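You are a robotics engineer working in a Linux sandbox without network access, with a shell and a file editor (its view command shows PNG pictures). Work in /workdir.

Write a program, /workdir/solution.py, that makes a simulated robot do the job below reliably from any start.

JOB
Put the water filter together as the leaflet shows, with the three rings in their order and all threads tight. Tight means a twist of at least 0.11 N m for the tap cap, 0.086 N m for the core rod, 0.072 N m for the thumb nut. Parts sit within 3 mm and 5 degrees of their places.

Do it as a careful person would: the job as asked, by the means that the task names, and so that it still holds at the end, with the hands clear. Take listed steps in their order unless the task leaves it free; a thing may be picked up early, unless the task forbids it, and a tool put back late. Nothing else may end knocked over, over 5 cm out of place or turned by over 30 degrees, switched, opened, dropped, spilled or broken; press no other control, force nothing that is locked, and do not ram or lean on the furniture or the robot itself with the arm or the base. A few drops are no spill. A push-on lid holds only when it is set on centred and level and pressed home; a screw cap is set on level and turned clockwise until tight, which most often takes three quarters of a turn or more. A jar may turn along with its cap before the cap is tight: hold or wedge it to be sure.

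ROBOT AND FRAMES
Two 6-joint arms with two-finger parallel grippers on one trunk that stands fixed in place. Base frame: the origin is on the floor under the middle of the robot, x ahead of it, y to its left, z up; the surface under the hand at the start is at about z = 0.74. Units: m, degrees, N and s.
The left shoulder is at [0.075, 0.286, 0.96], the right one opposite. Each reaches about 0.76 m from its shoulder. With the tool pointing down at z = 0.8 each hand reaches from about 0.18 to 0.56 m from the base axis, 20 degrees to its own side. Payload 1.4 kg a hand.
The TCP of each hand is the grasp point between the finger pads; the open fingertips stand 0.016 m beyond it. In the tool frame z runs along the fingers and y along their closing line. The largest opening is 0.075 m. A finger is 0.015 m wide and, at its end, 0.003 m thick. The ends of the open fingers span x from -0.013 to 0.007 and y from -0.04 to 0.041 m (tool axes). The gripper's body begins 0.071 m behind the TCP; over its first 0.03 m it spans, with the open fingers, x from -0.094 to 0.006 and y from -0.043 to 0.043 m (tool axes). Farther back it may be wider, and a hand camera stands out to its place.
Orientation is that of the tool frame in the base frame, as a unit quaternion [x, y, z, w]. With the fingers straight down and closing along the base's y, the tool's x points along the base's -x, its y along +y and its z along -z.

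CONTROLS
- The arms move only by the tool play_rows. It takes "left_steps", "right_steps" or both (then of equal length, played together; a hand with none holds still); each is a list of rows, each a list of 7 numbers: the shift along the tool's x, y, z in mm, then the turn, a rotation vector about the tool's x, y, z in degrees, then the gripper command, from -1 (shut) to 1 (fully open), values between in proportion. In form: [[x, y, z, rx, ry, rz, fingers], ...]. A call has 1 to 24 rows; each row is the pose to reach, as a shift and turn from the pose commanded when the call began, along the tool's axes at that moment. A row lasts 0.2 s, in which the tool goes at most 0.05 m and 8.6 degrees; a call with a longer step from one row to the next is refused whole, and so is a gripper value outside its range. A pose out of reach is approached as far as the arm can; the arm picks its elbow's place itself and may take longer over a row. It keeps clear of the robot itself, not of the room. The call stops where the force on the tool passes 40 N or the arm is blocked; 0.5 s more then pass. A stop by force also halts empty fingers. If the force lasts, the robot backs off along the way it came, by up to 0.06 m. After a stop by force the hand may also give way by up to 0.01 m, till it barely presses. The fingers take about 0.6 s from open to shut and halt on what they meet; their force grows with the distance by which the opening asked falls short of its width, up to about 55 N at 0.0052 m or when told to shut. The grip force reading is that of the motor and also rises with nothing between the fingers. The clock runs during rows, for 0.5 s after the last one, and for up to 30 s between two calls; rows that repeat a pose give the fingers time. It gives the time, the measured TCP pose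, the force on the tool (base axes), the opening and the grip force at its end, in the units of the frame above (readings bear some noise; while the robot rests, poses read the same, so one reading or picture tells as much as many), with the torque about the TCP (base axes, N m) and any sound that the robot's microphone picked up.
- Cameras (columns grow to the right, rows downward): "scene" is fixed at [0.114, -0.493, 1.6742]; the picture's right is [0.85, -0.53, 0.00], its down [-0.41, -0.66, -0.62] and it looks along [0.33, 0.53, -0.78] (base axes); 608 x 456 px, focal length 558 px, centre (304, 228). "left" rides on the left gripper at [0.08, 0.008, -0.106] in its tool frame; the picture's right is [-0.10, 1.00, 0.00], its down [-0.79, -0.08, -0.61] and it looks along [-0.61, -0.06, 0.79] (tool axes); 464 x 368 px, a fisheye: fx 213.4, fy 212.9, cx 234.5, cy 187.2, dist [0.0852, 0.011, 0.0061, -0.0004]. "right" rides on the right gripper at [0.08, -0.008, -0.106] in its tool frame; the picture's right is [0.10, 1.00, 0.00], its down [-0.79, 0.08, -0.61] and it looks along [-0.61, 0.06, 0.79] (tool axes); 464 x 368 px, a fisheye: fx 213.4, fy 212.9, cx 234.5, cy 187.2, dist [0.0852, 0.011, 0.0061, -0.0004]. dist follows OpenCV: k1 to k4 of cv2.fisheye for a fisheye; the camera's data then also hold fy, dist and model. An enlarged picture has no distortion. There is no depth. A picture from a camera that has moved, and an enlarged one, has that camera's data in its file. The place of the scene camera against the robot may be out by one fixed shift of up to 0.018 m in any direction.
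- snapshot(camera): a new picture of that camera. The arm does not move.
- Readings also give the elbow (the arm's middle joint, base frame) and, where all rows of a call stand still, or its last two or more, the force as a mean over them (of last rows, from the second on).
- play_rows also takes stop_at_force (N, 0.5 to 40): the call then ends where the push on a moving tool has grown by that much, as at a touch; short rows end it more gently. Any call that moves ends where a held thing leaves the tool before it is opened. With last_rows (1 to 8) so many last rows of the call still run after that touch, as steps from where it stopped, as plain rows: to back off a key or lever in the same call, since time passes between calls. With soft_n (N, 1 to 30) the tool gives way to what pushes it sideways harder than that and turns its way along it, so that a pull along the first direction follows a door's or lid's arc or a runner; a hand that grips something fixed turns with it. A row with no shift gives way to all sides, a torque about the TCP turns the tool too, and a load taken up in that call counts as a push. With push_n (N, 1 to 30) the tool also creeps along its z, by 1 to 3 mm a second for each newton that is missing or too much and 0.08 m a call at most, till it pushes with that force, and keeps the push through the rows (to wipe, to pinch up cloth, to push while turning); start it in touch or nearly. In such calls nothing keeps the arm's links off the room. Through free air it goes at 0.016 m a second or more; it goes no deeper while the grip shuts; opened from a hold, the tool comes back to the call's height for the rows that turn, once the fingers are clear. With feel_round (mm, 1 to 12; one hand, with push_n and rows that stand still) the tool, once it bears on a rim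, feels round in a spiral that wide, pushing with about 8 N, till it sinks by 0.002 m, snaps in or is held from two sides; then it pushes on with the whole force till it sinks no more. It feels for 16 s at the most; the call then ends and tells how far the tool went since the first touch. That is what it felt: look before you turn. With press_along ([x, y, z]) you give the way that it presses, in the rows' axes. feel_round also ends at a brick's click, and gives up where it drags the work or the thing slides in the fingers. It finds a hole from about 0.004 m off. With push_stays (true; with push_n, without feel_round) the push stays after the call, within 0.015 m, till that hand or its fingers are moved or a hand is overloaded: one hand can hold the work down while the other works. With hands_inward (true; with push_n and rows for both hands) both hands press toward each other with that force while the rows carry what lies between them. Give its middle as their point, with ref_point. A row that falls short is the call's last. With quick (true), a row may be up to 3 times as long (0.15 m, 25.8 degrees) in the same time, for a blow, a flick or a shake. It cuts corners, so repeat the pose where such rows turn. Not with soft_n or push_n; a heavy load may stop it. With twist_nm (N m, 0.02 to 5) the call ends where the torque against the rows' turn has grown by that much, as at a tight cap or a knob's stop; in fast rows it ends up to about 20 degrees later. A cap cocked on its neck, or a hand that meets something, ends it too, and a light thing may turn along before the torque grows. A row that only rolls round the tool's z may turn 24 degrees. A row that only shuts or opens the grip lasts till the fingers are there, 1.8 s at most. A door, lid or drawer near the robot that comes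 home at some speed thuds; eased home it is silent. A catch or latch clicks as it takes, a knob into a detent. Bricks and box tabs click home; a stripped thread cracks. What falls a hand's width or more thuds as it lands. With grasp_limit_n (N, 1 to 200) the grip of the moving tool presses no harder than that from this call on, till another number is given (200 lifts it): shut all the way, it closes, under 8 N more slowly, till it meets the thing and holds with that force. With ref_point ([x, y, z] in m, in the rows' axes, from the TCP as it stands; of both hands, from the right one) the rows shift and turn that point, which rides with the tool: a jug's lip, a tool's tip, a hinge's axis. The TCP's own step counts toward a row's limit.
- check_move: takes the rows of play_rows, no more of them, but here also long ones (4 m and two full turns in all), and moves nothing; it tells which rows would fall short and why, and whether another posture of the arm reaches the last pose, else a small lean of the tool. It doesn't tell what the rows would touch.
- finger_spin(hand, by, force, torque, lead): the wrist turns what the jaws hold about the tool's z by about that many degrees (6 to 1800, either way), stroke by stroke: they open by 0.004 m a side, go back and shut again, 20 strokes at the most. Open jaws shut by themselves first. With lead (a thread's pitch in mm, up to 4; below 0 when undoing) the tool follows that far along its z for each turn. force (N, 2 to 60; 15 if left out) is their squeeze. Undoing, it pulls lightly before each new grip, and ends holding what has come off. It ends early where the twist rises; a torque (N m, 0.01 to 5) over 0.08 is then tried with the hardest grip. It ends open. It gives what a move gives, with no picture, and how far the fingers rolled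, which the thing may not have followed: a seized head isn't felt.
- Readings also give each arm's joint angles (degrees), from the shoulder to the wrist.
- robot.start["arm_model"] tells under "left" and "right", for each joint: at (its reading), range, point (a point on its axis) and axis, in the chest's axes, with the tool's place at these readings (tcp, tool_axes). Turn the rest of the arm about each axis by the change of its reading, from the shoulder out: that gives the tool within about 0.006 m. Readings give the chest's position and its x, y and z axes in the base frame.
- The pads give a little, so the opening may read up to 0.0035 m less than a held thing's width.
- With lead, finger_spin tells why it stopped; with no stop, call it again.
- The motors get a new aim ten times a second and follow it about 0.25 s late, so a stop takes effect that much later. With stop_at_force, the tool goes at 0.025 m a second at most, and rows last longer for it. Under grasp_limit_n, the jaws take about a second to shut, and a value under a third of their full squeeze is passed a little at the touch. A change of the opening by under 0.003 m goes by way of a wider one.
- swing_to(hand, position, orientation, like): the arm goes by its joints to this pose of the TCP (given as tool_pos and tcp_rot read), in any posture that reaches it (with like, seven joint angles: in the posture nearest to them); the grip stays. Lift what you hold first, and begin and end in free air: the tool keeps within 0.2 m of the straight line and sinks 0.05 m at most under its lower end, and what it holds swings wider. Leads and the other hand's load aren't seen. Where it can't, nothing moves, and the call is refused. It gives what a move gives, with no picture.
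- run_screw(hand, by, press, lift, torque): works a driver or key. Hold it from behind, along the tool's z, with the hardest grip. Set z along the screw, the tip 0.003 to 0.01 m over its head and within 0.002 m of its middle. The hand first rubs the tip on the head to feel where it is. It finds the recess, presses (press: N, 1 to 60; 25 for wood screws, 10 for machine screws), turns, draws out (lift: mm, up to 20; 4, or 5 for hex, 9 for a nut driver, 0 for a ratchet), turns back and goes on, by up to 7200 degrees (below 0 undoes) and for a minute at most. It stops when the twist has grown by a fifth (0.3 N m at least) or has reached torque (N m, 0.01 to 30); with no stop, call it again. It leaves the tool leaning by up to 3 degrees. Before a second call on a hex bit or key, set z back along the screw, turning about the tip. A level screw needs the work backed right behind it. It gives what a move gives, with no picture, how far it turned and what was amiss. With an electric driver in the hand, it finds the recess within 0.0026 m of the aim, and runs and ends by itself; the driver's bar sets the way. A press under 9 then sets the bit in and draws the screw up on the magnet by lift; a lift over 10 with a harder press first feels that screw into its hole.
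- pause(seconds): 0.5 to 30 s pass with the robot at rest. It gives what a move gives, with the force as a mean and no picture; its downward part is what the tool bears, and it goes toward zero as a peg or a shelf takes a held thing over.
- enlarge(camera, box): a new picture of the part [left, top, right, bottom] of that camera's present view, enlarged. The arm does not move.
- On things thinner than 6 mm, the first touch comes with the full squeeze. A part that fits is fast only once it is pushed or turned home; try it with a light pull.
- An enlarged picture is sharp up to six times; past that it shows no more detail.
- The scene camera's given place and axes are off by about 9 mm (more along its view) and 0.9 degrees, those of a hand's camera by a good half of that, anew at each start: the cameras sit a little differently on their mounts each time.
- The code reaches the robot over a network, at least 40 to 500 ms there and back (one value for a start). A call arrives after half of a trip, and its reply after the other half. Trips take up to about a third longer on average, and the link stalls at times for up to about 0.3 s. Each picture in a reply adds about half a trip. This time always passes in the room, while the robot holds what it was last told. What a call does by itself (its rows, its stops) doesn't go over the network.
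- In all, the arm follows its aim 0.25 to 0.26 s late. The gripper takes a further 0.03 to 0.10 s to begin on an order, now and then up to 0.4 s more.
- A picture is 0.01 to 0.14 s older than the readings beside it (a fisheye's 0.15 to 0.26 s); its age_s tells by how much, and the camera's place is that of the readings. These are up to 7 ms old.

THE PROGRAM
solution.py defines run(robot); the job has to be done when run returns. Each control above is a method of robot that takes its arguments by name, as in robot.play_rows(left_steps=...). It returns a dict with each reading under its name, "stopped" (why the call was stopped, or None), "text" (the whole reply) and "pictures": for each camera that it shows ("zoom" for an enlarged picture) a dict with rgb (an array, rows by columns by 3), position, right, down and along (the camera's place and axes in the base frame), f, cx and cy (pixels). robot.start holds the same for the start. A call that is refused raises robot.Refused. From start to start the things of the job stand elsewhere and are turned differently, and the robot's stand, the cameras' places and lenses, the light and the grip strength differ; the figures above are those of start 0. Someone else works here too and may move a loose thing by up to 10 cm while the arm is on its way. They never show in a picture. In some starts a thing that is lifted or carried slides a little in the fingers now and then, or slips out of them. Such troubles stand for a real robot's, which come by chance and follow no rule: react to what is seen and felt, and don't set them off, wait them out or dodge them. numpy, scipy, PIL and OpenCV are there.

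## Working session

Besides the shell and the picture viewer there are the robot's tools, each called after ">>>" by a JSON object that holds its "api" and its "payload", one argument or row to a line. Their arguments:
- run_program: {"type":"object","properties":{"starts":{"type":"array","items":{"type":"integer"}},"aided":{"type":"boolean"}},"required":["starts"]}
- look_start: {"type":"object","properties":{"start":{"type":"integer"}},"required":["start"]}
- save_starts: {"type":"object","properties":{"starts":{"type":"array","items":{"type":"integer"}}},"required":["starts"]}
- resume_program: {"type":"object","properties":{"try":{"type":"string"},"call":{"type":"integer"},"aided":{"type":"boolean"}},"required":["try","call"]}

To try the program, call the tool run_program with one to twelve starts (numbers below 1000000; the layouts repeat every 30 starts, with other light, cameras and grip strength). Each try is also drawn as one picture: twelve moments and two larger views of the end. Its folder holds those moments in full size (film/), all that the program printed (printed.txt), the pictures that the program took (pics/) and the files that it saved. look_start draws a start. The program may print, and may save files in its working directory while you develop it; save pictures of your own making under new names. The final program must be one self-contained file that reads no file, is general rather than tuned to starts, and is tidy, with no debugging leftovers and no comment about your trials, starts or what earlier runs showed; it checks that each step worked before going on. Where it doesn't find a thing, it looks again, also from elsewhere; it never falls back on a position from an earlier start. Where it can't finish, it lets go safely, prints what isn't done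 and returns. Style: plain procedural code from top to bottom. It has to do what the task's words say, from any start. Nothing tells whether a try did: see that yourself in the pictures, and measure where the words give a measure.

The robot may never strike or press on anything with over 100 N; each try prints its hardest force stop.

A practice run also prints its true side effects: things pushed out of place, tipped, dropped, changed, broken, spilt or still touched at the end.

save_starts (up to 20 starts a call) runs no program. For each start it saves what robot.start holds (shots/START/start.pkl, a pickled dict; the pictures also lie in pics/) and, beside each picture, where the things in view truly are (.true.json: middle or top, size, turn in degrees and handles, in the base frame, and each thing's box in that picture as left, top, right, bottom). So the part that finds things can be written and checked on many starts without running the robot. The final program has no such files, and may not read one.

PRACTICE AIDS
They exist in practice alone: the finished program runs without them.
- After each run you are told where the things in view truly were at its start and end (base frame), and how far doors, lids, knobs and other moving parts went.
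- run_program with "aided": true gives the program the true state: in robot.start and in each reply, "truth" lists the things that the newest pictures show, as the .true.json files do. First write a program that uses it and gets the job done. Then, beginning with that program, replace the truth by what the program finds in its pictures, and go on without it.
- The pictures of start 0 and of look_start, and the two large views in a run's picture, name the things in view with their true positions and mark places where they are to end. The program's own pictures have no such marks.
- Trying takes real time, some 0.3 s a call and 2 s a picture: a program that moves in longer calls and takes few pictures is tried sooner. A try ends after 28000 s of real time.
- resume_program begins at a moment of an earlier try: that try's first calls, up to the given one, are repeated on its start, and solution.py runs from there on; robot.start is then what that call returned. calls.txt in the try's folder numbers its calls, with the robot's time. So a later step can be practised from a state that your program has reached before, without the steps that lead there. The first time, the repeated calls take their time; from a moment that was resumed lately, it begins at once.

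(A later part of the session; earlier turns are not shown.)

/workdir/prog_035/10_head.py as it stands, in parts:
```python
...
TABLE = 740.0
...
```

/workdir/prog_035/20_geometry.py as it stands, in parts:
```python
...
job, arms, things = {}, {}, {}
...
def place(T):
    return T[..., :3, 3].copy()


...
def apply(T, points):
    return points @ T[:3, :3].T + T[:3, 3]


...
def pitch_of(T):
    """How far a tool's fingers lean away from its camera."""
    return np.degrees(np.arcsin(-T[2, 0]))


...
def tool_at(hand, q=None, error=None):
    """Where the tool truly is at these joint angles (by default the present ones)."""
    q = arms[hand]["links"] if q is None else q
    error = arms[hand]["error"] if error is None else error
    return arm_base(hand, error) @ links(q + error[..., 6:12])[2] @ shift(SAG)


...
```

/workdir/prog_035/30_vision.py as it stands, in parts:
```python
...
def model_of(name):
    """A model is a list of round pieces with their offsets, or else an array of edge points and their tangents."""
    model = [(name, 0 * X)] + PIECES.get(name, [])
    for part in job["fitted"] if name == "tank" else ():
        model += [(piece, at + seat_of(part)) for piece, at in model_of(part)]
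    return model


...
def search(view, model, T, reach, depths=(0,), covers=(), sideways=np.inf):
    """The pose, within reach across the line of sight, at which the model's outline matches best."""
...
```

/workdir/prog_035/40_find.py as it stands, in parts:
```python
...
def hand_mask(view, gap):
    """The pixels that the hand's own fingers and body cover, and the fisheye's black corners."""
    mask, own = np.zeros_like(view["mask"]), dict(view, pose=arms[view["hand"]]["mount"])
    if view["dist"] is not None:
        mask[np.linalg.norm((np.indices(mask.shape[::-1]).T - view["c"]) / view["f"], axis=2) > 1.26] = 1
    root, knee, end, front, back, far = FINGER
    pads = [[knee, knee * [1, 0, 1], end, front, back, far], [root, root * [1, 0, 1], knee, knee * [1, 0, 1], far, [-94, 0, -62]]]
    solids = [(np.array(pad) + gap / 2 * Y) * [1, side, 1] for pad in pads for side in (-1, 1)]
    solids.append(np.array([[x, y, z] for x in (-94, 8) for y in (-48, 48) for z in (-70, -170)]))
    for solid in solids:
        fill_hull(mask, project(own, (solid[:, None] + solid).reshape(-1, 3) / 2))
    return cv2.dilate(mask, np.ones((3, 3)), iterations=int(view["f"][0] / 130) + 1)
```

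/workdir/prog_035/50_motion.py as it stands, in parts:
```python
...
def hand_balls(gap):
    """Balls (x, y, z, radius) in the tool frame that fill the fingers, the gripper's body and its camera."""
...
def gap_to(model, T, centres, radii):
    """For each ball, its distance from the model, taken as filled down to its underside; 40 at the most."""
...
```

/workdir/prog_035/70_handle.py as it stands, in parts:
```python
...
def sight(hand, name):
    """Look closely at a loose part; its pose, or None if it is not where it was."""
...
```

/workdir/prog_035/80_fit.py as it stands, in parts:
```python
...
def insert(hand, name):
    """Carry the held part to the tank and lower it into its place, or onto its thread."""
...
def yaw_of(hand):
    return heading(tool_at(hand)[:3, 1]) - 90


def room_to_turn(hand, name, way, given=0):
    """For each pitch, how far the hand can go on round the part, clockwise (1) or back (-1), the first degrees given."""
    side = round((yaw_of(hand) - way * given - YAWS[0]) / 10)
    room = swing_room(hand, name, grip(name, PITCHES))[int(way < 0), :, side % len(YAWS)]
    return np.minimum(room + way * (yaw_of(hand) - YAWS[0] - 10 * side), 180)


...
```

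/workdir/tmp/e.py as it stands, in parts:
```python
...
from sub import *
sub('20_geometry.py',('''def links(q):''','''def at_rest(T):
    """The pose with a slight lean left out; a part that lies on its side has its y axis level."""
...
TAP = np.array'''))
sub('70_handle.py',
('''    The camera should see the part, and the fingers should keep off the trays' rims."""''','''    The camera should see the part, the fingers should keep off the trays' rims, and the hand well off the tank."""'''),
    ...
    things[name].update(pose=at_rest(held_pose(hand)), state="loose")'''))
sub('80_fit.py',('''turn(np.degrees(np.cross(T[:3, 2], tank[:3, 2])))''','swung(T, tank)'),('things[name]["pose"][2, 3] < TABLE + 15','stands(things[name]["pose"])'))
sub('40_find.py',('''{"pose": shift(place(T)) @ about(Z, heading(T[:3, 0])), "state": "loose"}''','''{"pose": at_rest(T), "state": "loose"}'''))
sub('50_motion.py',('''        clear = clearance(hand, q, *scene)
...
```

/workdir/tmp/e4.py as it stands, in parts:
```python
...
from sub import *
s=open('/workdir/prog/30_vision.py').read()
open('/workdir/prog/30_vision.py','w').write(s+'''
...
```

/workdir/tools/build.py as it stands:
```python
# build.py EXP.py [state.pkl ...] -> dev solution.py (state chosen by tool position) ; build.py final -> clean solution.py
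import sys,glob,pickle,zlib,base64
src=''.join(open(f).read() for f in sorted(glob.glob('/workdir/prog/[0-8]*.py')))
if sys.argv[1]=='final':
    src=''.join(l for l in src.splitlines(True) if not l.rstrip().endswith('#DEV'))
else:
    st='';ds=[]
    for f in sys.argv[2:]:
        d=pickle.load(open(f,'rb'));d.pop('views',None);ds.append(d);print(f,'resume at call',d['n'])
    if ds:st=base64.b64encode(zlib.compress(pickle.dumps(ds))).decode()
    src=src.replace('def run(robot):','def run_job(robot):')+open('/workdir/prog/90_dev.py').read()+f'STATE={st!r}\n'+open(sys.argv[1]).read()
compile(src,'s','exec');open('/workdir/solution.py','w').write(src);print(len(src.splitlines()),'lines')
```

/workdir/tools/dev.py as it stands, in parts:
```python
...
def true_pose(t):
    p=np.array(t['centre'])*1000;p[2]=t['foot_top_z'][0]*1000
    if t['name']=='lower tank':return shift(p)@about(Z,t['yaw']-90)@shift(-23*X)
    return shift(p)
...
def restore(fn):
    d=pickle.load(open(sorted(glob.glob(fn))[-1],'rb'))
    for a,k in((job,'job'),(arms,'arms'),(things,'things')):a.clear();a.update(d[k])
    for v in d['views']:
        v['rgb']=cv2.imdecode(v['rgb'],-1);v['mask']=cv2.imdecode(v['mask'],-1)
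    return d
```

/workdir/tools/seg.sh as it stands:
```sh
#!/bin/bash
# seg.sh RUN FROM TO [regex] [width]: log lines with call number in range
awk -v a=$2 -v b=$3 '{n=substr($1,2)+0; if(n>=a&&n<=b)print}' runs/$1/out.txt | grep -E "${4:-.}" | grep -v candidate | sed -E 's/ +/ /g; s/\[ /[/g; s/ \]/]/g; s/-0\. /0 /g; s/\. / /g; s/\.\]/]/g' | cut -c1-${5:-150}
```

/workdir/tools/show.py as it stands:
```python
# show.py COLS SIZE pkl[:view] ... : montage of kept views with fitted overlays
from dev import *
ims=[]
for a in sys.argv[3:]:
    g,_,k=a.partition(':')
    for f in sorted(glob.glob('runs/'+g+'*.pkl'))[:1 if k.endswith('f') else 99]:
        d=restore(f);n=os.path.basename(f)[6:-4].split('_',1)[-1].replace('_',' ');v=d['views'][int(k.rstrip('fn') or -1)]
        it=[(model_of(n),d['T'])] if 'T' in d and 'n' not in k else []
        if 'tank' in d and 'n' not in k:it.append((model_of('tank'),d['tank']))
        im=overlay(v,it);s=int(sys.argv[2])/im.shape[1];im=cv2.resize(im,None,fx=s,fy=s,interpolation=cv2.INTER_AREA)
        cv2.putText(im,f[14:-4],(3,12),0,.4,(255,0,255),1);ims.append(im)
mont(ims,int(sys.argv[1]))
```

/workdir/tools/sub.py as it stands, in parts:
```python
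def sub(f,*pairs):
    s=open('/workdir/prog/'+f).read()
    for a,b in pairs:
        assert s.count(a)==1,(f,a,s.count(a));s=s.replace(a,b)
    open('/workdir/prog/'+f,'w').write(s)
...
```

```bash
cd /workdir && grep -h -E "lower (63|46.0) " runs/03[0145]*/out.txt | sed -E 's/.*lower ([0-9.]+) \[ *([-0-9.]+) +([-0-9.]+) +([-0-9.]+) *\].*/\1 \4/' | awk '{k=$1" "int($2+0.5);c[k]++}END{for(k in c)print k,c[k]}' | sort -n -k1,1 -k2,2 | tr '\n' ';'; echo; cat tools/pecks.py; python tools/pecks.py '03[45]*' | tail -16; ls runs/035_start342 | grep yellow | tr '\n' ' '; python tools/show.py 4 380 '035_start342/k0455_line:0' '035_start342/k0455_line:1' '035_start342/k0507_line:1' '035_start342/k0553_line:1' '035_start342/k0553_line:1n' '035_start349/k02[6-9]*_line_gasket:0f' '035_start349/k027*_line_gasket:1f' '035_start349/k029*_line_gasket:1f'; bash tools/seg.sh 035_start349 225 330 'grip|shut|line up|above|lower|TROUBLE|park|pressed' 150 | head -40
```

```text
46.0 46 9;46.0 47 15;46.0 48 16;46.0 49 8;46.0 50 4;46.0 61 1;63 62 4;63 63 9;63 64 17;63 65 8;63 66 10;63 67 8;63 68 6;63 69 4;
# pecks.py RUNGLOB : pecks per part and run, seconds per part
import sys,glob,re,collections
P=collections.defaultdict(list)
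for r in sorted(glob.glob('runs/'+sys.argv[1])):
    n=0;t0=None
    for l in open(r+'/out.txt'):
        if ' above ' in l:n+=1
        m=re.search(r' (\d+)\] DONE ([a-z ]+?)( T|\s*$)',l)
        if m:P[m[2]].append(f"{r.split('start')[1]}:{n}/{int(m[1])-t0 if t0 else m[1]}");n=0;t0=int(m[1])
for k,v in P.items():print(k,*v)
plunger 330:1/184 331:1/119 332:2/161 333:1/138 334:2/114 337:3/146 339:1/154 340:1/109 343:1/118 345:1/100 346:1/145 348:1/145 335:1/108 336:1/127 338:1/136 341:1/148 342:1/134 344:1/111 347:2/113 349:1/112 360:2/162 362:1/133 363:1/105 375:1/122
cap 330:2/198 331:2/147 332:1/159 333:1/145 334:1/134 337:1/142 339:1/143 340:1/137 343:1/145 345:1/129 346:1/138 348:1/163 335:1/134 336:1/125 338:1/182 341:1/138 342:1/157 344:1/131 347:1/134 349:1/141 360:1/124 362:1/147 363:1/127 375:2/166
deck 330:1/32 331:1/26 332:1/36 333:1/34 334:1/30 337:1/27 339:1/24 340:1/30 343:1/31 345:1/24 346:1/26 348:1/30 335:1/36 336:1/26 338:1/36 341:1/27 342:1/33 344:1/24 347:1/27 349:1/29 360:1/27 362:1/59 363:1/24 375:1/30
gasket 330:1/33 331:1/28 332:3/54 333:1/30 334:1/26 337:1/30 339:2/34 340:1/32 343:1/32 345:1/29 346:1/30 348:1/37 335:1/27 336:1/30 338:1/36 341:1/27 342:1/34 344:1/30 347:1/26 349:10/96 360:2/34 362:1/29 363:1/25 375:1/31
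rod 330:1/219 331:1/173 332:2/298 333:1/213 334:1/187 337:1/184 339:1/184 340:1/196 343:1/194 345:1/172 346:1/204 348:1/205 335:2/185 336:1/164 338:1/270 341:1/208 342:1/238 344:1/167 347:1/194 349:1/209 360:1/190 362:2/255 363:1/209 375:1/202
red ring 330:1/38 331:1/24 332:1/32 333:1/31 334:1/26 337:1/31 339:1/28 340:1/36 343:1/29 345:1/29 346:1/27 348:1/32 335:1/27 336:1/25 338:3/63 341:1/36 342:2/43 344:1/52 347:1/29 349:3/49 360:1/33 362:1/36 363:1/42 375:1/34
yellow ring 330:1/38 331:2/32 332:3/49 333:1/30 334:1/30 337:1/27 339:1/32 340:1/30 343:1/33 345:1/29 346:1/28 348:1/32 335:1/26 336:1/25 338:1/40 341:1/28 342:18/194 344:1/27 347:1/29 349:1/26 360:1/27 362:1/71 363:2/33 375:1/33
black ring 330:1/31 331:1/26 332:1/34 333:1/25 334:1/28 337:2/36 339:2/38 340:1/26 343:1/33 345:1/22 346:1/34 348:1/32 335:1/27 336:1/26 338:1/37 341:1/28 342:1/38 344:1/26 347:1/25 349:1/30 360:1/30 362:1/31 363:2/32 375:1/32
sleeve 330:1/35 331:1/27 332:1/36 333:1/32 334:1/25 337:1/28 339:1/26 340:1/28 343:1/30 345:1/24 346:1/28 348:1/33 335:1/29 336:1/26 338:1/37 341:1/29 342:1/35 344:1/28 347:1/25 349:1/73 360:1/26 362:1/34 363:1/30 375:1/30
plate 330:1/31 331:1/25 332:2/49 333:1/26 334:1/28 337:1/27 339:2/36 340:1/29 343:2/36 345:1/36 346:2/34 348:1/29 335:2/31 336:1/49 338:2/51 341:1/28 342:1/36 344:1/25 347:1/30 349:1/27 360:1/28 362:1/31 363:1/23 375:1/30
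nut 330:1/242 331:1/194 332:1/242 333:1/222 334:1/197 337:1/211 339:1/187 340:1/210 343:1/221 345:1/175 346:1/216 348:1/220 335:1/214 336:1/199 338:1/292 341:2/215 342:1/247 344:1/188 347:1/182 349:5/301 360:1/219 362:1/227 363:1/222 375:1/210
upper tank 330:1/39 331:1/32 332:1/38 333:1/34 334:1/34 337:1/36 339:1/37 340:1/36 343:1/38 346:1/31 348:1/37 335:1/35 336:2/41 338:1/46 341:1/33 342:1/37 344:1/34 347:1/30 349:2/40 360:1/33 362:1/31 363:1/33 375:1/39
lid 330:1/34 331:1/25 332:1/28 333:1/23 334:2/32 337:1/27 339:1/31 340:1/26 343:1/31 346:1/23 348:1/38 335:1/27 336:1/27 338:1/43 341:1/24 342:1/34 344:1/26 347:1/27 349:1/28 360:1/25 362:1/29 363:1/24 375:1/31
k0419_sight_yellow_ring.pkl k0427_line_yellow_ring.pkl k0432_line_yellow_ring.pkl k0436_stuck_yellow_ring.pkl k0440_line_yellow_ring.pkl k0444_stuck_yellow_ring.pkl k0448_line_yellow_ring.pkl k0452_stuck_yellow_ring.pkl k0455_line_yellow_ring.pkl k0459_stuck_yellow_ring.pkl k0463_line_yellow_ring.pkl k0470_stuck_yellow_ring.pkl k0473_line_yellow_ring.pkl k0477_stuck_yellow_ring.pkl k0481_line_yellow_ring.pkl k0488_stuck_yellow_ring.pkl k0491_line_yellow_ring.pkl k0497_stuck_yellow_ring.pkl k0502_line_yellow_ring.pkl k0507_line_yellow_ring.pkl k0510_stuck_yellow_ring.pkl k0514_line_yellow_ring.pkl k0518_stuck_yellow_ring.pkl k0522_line_yellow_ring.pkl k0526_stuck_yellow_ring.pkl k0530_line_yellow_ring.pkl k0534_stuck_yellow_ring.pkl k0538_line_yellow_ring.pkl k0542_stuck_yellow_ring.pkl k0545_line_yellow_ring.pkl k0549_stuck_yellow_ring.pkl k0553_line_yellow_ring.pkl k0556_stuck_yellow_ring.pkl k0560_line_yellow_ring.pkl k0565_stuck_yellow_ring.pkl k0571_line_yellow_ring.pkl k0576_line_yellow_ring.pkl k0580_stuck_yellow_ring.pkl k0584_line_yellow_ring.pkl k0595_done_yellow_ring.pkl [230 293] shut gasket 54.9 24.8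 T [157.3 329.7 0] rel 230 tilt 0 tank [383 75] -13/0
[235 298] line up gasket in hand [0.3 0.5 -0.4] [0 0.3] 0.9
[238 302] lower 158 [-0.8 0 160.7] T [-1.7 0.4 161] rel 270 tilt 1 tank [383 75] -13/0
[241 302] line up gasket in hand [0 -0.1 -0] [0.7 -0.4] 0.9
[244 306] above (0, 0) [-0.3 -0.7 153.8] T [-1.5 -0.5 154] rel 270 tilt 0 tank [383 75] -13/0 skid 0.33 0.38
[245 308] lower 144 [-3.5 1.3 150.7] T [-4.9 0.7 151] rel 270 tilt 1 tank [383 75] -13/0
[251 310] line up gasket in hand [0.1 0.2 -0] [0.1 0.1] 0.87
[254 314] above (0, 0) [1 -0.4 154.4] T [-0.8 0.7 156] rel 270 tilt 0 tank [383 75] -13/0 skid 0.32 0.38
[255 316] lower 144 [-2.3 1.5 149.8] T [-3.2 2.2 151] rel 270 tilt 1 tank [383 75] -13/0
[261 318] line up gasket in hand [0 0 0] [0 0.2] 0.89
[262 321] above 2 [0.5 1.4 155] T [-2 1.4 156] rel 270 tilt 0 tank [383 75] -13/0 skid 0.32 0.38
[263 322] lower 144 [0.6 0.5 149.1] T [0 1.9 151] rel 270 tilt 0 tank [383 75] -13/0
[269 324] line up gasket in hand [0 0 0] [0.2 -0.1] 0.89
[269 324] above 3 [-0.3 -1.2 155.5] T [-0.3 -1.3 156] rel 270 tilt 0 tank [383 75] -13/0 skid 0.32 0.38
[270 327] lower 144 [0.8 -0.5 148.6] T [-1.5 -0.5 150] rel 270 tilt 0 tank [383 75] -13/0
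[276 328] line up gasket in hand [0.1 0 -0.1] [0.4 -0.1] 0.91
[279 332] above 4 [2.6 -1.3 154.3] T [1.6 -0.8 155] rel 270 tilt 0 tank [383 75] -13/0 skid 0.33 0.38
[280 333] lower 144 [-1.2 0.9 148.2] T [-0.8 0.7 149] rel 270 tilt 0 tank [383 75] -13/0
[286 335] line up gasket in hand [-0.2 -0.2 0.1] [0.2 -0] 0.9
[287 338] above 5 [-0.6 1.2 154.4] T [-3.2 2.2 155] rel 270 tilt 0 tank [383 75] -13/0 skid 0.32 0.38
[288 340] lower 144 [-0.9 0.4 150] T [-3.2 2.2 151] rel 270 tilt 0 tank [383 75] -13/0
[294 341] line up gasket in hand [0.1 0.1 -0] [-0.2 0.3] 0.87
[295 344] above 6 [0.1 -2 154.6] T [-1.3 -1.5 155] rel 270 tilt 0 tank [383 75] -13/0 skid 0.32 0.38
[296 346] lower 144 [0.2 0.6 148.9] T [-1.5 -0.5 150] rel 270 tilt 1 tank [383 75] -13/0
[302 348] line up gasket in hand [0 -0.1 -0.1] [0.3 -0] 0.91
[303 350] above 7 [2.8 1.1 154.1] T [1 2.1 155] rel 270 tilt 0 tank [383 75] -13/0 skid 0.33 0.38
[304 352] lower 144 [0 0.4 149.8] T [0 1.9 151] rel 270 tilt 1 tank [383 75] -13/0
[307 354] TROUBLE the gasket does not go into its place
[312 356] line up gasket in hand [0 0.1 0] [0.5 -0.4] 0.92
[314 360] lower 158 [0.5 -0.1 156.3] T [-1.7 0.4 156] rel 270 tilt 0 tank [383 75] -13/0
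[317 360] line up gasket in hand [0 0 0] [0.1 0.1] 0.9
[321 365] above 8 [-2.3 -0.1 153.9] T [-4.7 -0.2 154] rel 270 tilt 0 tank [383 75] -13/0 skid 0.32 0.38
[322 366] lower 144 [0.4 1 150.4] T [-3.9 1 151] rel 270 tilt 0 tank [383 75] -13/0
[328 368] line up gasket in hand [0 0 -0] [0.2 -0.2] 0.9
[330 372] above 9 [2.5 -2.7 153.7] T [-0.1 -2.3 155] rel 270 tilt 0 tank [383 75] -13/0 skid 0.33 0.38
```

View /workdir/tmp/m.png

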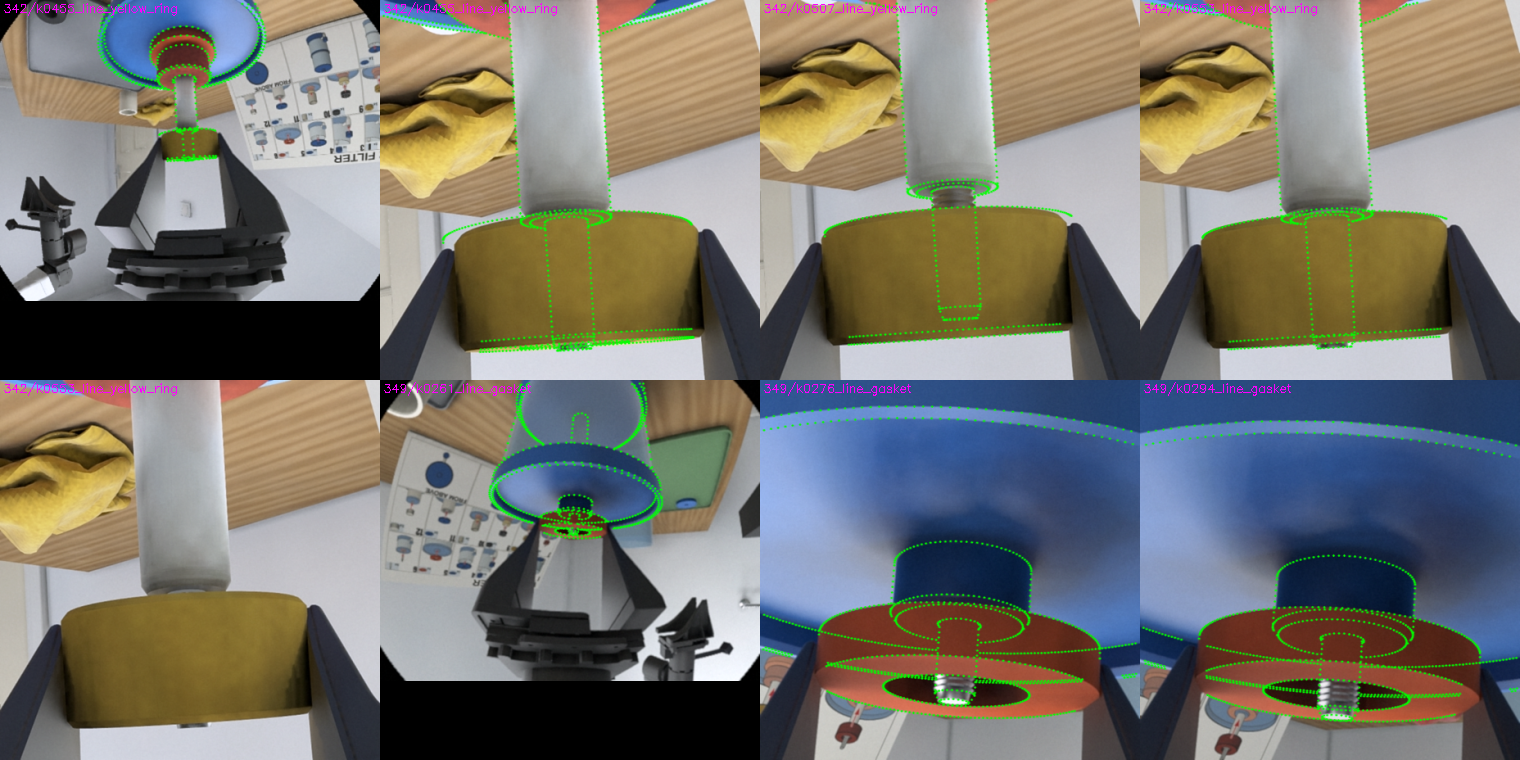

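```bash
cd /workdir && ls runs/035_start360 | head -24 | tr '\n' ' '; grep -E "grip plunger|park" runs/035_start360/out.txt | cut -c1-120; sed -n '106,108p' runs/035_start360/calls.txt | cut -c1-600; cd tools; python - <<'E'
import dev
from dev import *
for g in ('k0105_line*','k0107_tr*'):
    d=restore('../runs/035_start360/'+g);h='right';T=tool_at(h)
    print(place(T),pitch_of(T),yaw_of(h),arms[h]['q'],job['reply']['right_wrist_force'],job['reply']['right_ft_torque'])
    B=hand_balls(12);C=apply(T,B[:,:3]);print('lowest',(C[:,2]-B[:,3]-TABLE).min(),C[-1])
    for n,t in d['truth'].items():
        g_=gap_to(model_of(n),true_pose(t),C,B[:,3]);k=g_.argmin()
        if g_[k]<40:print(n,g_[k],B[k],t['centre'],t['tilt'])
E
cd ..; python tools/show.py 2 600 '035_start360/k0105_line:0' '035_start360/k0105_line:1'
```

```text
calls.txt film film.png k0040_mapped.pkl k0040_survey.pkl k0042_sight_gasket.pkl k0052_sight_gasket.pkl k0056_sight_nut.pkl k0071_sight_nut.pkl k0076_sight_tank.pkl k0088_carried.pkl k0093_sight_plunger.pkl k0101_line_plunger.pkl k0105_line_plunger.pkl k0107_trouble.pkl k0112_line_plunger.pkl k0116_line_plunger.pkl k0125_done_plunger.pkl k0127_sight_cap.pkl k0135_line_cap.pkl k0140_line_cap.pkl k0146_line_cap.pkl k0151_line_cap.pkl k0240_sight_deck.pkl [40 28]   grip plunger 4.35 left 31 pitch, yaw, side, ahead 21 -30 1 1.98
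[40 28]   park gasket right [ 470. -440.  740.]
[52 75]   park nut right [ 280. -540.  740.]
[88 129]   grip plunger 4.33 right 31 pitch, yaw, side, ahead 28 60 1 1.95
106 148.3 s play_rows
107 150.1 s play_rows
108 151.3 s play_rows
[359.18 -78.47 856.  ] 29.218205112332864 41.08146868615816 [ 36.81  12.22 123.22  15.92   1.29  -1.31] [2.3, 2.5, 1.6] [-0.01, 0.09, -0.03]
lowest 99.3976561806553 [ 257.98 -165.44  914.27]
tank 20.65234015020095 [-31.14   9.32  -8.     3.32] [0.373, 0.01, 0.823] 0
plunger -2.106060606060606 [4.89 8.11 8.   2.11] [0.357, -0.074, 0.831] 1
[359.7  -78.51 829.42] 29.380448413822766 40.92167466165603 [ 37.12  15.68 126.12   9.32   0.47  -1.06] [1.1, 1.1, 2.4] [-0.03, 0.06, -0.03]
lowest 72.7264763592816 [ 257.61 -164.71  887.27]
tank 3.7316401785632367 [ 5.35 -7.65 14.    1.65] [0.373, 0.01, 0.823] 0
plunger -2.106060606060606 [4.89 8.11 8.   2.11] [0.358, -0.074, 0.805] 1
```

View /workdir/tmp/m.png

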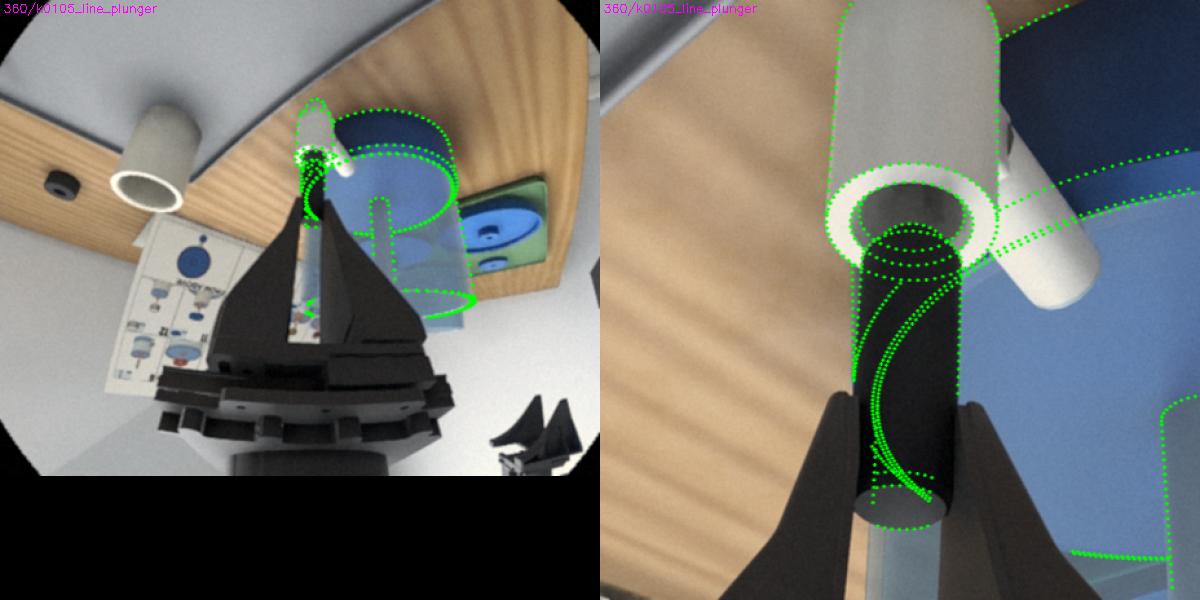

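```bash
cd /workdir && python tools/build.py final && awk 'length>120{print FILENAME":"FNR": "length}' solution.py; grep -n -E "DEV|log\(|keep\(|truly|truth|open\(|pickle" solution.py; python -m pyflakes solution.py 2>&1 | head; python - <<'E'
import ast,re,builtins,symtable
s=open('solution.py').read();t=ast.parse(s)
names=[n.name for n in t.body if isinstance(n,ast.FunctionDef)]+[x.id for n in t.body if isinstance(n,ast.Assign) for x in ast.walk(n.targets[0]) if isinstance(x,ast.Name)]
loads=[n.id for n in ast.walk(t) if isinstance(n,ast.Name) and isinstance(n.ctx,ast.Load)]
print('unused',[n for n in names if n not in loads]);print('dups',{n for n in names if names.count(n)>1})
def walk(tb):
    for sy in tb.get_symbols():
        if sy.is_global() and sy.get_name() not in names+['cv2','np','Rotation'] and not hasattr(builtins,sy.get_name()):print('undefined',tb.get_name(),sy.get_name())
    for c in tb.get_children():walk(c)
walk(symtable.symtable(s,'s','exec'))
for f in t.body:
    if isinstance(f,ast.FunctionDef):
        st={n.id for n in ast.walk(f) if isinstance(n,ast.Name) and isinstance(n.ctx,ast.Store)}|{a.arg for a in f.args.args}
        ld={n.id for n in ast.walk(f) if isinstance(n,ast.Name) and isinstance(n.ctx,ast.Load)}
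        if st-ld-{'_'}:print('unused local',f.name,st-ld)
        if st&set(names):print('shadows',f.name,st&set(names))
E
grep -n "#" solution.py | cut -c1-150
```

```text
2056 lines
solution.py:839: 130
solution.py:1802: 121
239:    """Where the tool truly is at these joint angles (by default the present ones)."""
1124:    """Find where the camera truly sits on the hand, from a picture of the open fingers."""
python3.13: No module named pyflakes
unused ['run']
dups set()
shadows solve_arm {'rest'}
shadows corners {'around'}
shadows search {'radius', 'sight'}
shadows colour_share {'around'}
shadows rim_match {'sight'}
shadows note_sighting {'sight'}
shadows merit {'rise'}
shadows fit_merit {'rise'}
14:# Half sections as (radius, height) above the part's underside.
36:# Parts that are spotted by their upright sides, as darker or lighter than what lies beside them.
38:# Parts that can fall over and be stood up again: those whose two ends differ, and all of them.
45:# In the leaflet's order. rims: circles (radius, height) by which the part is spotted; tips: height of the
46:# fingertips on it; width: what they close on; seat: height of its underside in the finished filter; meets: the
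47:# heights of its underside at which it has to find its way over or into something; force: of the grip, in N;
48:# wall: its radius, where the fingers take the part by its wall.
67:# The threads: the twist that is tight (N m), the pitch, and the turn from the first touch to the stop.
69:# What the joints' friction alone adds to the reading of a twist.
72:# Ranges of hue, saturation and value; a second set tells how the colour looks when overexposed.
84:# Where the right hand looks at the table from: x, y, height, yaw and pitch. It rests at the last one.
88:# Joint limits, the lag that friction leaves in each joint, and the play between each motor and its link.
93:# Stiffness of the joints, from N m a radian to N mm a square degree.
95:# The soft wrist gives under the hand's weight, much as if the tool were set back by this.
97:# The upper front edge (x, z) of the platform that the arms stand on, and the radius and top of an arm's post.
101:# The middle of the fingers' ends, and a finger's outline from its front root round the tip to its back (tool frame).
106:# The stretch of table within the arms' reach, as its two corners.
108:# How high above a tray's floor the fingertips are clear of its rim.
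111:# The sides from which a part may be taken, and how far the fingers may lean outward.
116:# What is known while the job runs.
120:# ---------------------------------------------------------------- geometry
255:# ---------------------------------------------------------------- pictures and models
490:# ---------------------------------------------------------------- finding things
847:# ---------------------------------------------------------------- keeping clear
916:# ---------------------------------------------------------------- moving
1092:# ---------------------------------------------------------------- looking
1216:# ---------------------------------------------------------------- choosing grips
1329:# ---------------------------------------------------------------- taking and setting down
1610:# ---------------------------------------------------------------- fitting
1980:# ---------------------------------------------------------------- the job
```

```bash
cd /workdir && python - <<'E'
import sys,re;sys.path.insert(0,'tools')
from sub import *
def ren(f,fn,a,b):
    s=open('prog/'+f).read();i=s.index('def '+fn+'(');j=i+re.search(r'\n\n\n(?=\S)',s[i:]).start()
    open('prog/'+f,'w').write(s[:i]+re.sub(r'\b'+a+r'\b',b,s[i:j])+s[j:])
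ren('20_geometry.py','solve_arm','rest','wrist')
ren('30_vision.py','corners','around','ring')
ren('30_vision.py','search','radius','ball')
ren('30_vision.py','search','sight(?!,  at| at|, at)','ray')
ren('40_find.py','colour_share','around','ring')
ren('40_find.py','rim_match','sight','ray')
ren('40_find.py','note_sighting','sight','ray')
ren('70_handle.py','merit','rise','lift')
ren('70_handle.py','fit_merit','rise','lift')
sub('40_find.py',('''    pads = [[knee, knee * [1, 0, 1], end, front, back, far], [root, root * [1, 0, 1], knee, knee * [1, 0, 1], far, [-94, 0, -62]]]
''','''    pads = [[knee, knee * [1, 0, 1], end, front, back, far],
            [root, root * [1, 0, 1], knee, knee * [1, 0, 1], far, [-94, 0, -62]]]
'''))
sub('80_fit.py',('''    """For each pitch, how far the hand can go on round the part, clockwise (1) or back (-1), the first degrees given."""
''','''    """For each pitch, how far the hand can go on round the part, clockwise (1) or back (-1).

    So many of the first degrees are taken as given."""
'''))
E
diff -r prog_035 prog | grep '^>' | cut -c1-140; python tools/build.py final && awk 'length>120{print FILENAME":"FNR": "length}' solution.py; timeout 500 python tools/mock.py 7 exp/full.py 2>&1 | tail -1; python tools/t_map3.py '035_start335' '035_start336'; cp solution.py final_v1.py
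```

```text
>     wrist = about(Z, -side) @ about(Y, -np.degrees(pitch)) @ T
>     roll = np.degrees(np.arctan2(wrist[..., 2, 1], wrist[..., 1, 1]))
>     ring = about(Z, np.arange(count) * 360 / count)[:, :3, 0]
>     return np.vstack([at + r * ring + z * Z for name, at in model for r, z in SECTION[name]])
>     middle, ball = extent(model)
>     eye, half = place(view["pose"]), 1.15 * ball + reach
>     ray = apply(T, middle) - eye
>     far, size = np.linalg.norm(ray), int(min(300, 90 * half / ball))
>     across = unit(np.cross(view["pose"][:3, 1], ray))
>     aimed = {"pose": pose(np.c_[across, np.cross(ray / far, across), ray / far], eye), "f": np.array([f, f]),
>         moved = shift(depth * ray / far) @ T
>     s, ring = np.array(SECTION[name], float), about(Z, np.arange(0, 360, 15))[:, :3, 0]
>             points.append(r * ring + z * Z)
>             areas.append(((z1 - z0) * ring - (r1 - r0) * Z) * r * np.radians(15) / 3)
>     cell, uv, ray = grid[0, 1, 0] - grid[0, 0, 0], project(view, grid + z * Z), grid - place(view["pose"])
>         n = unit(np.cross(ray, Z))[..., :2] if across is None else across
>         half = r * np.hypot((ray[..., :2] * n).sum(2, keepdims=True) / ray[..., 2:], 1)
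>     ray = place(T) - place(view["pose"])
>     cov = cov[:5, :5] + np.diag([2e-6 * ray @ ray] * 3 + [0.2] * 2)
>     cov[:3, :3] += 5e-5 * np.outer(ray, ray)
>     pads = [[knee, knee * [1, 0, 1], end, front, back, far],
>             [root, root * [1, 0, 1], knee, knee * [1, 0, 1], far, [-94, 0, -62]]]
> def merit(hand, poses, lift, gap, obstacles, margin=1):
>     """How good each tool pose is, from there up by lift: 2 at best, below 0 where it is out of reach or collides."""
>     q = joints_for(hand, np.array([shift(z * Z) @ poses for z in (0, lift / 2, lift)]))
>     lift = max(part["meets"][0] + 14 - part["seat"], hover(name))
>     value = merit(hand, shift(6 * Z) @ poses, lift - 6, part["width"] + 12, others(name))
>     """For each pitch, how far the hand can go on round the part, clockwise (1) or back (-1).
> 
>     So many of the first degrees are taken as given."""
2059 lines
[534 869] DONE lid 
035_start335 n 14 34s mean [-9.2 -1.2  0.1] max dev [1.7 2.3 1.1] old [-9.2 -1.2  0.1] [1.7 2.3 1.1]
035_start336 n 14 34s mean [ 0.2 -0.1 -0.1] max dev [1.9 2.2 1.3] old [ 0.2 -0.1 -0.1] [1.9 2.2 1.3]
```

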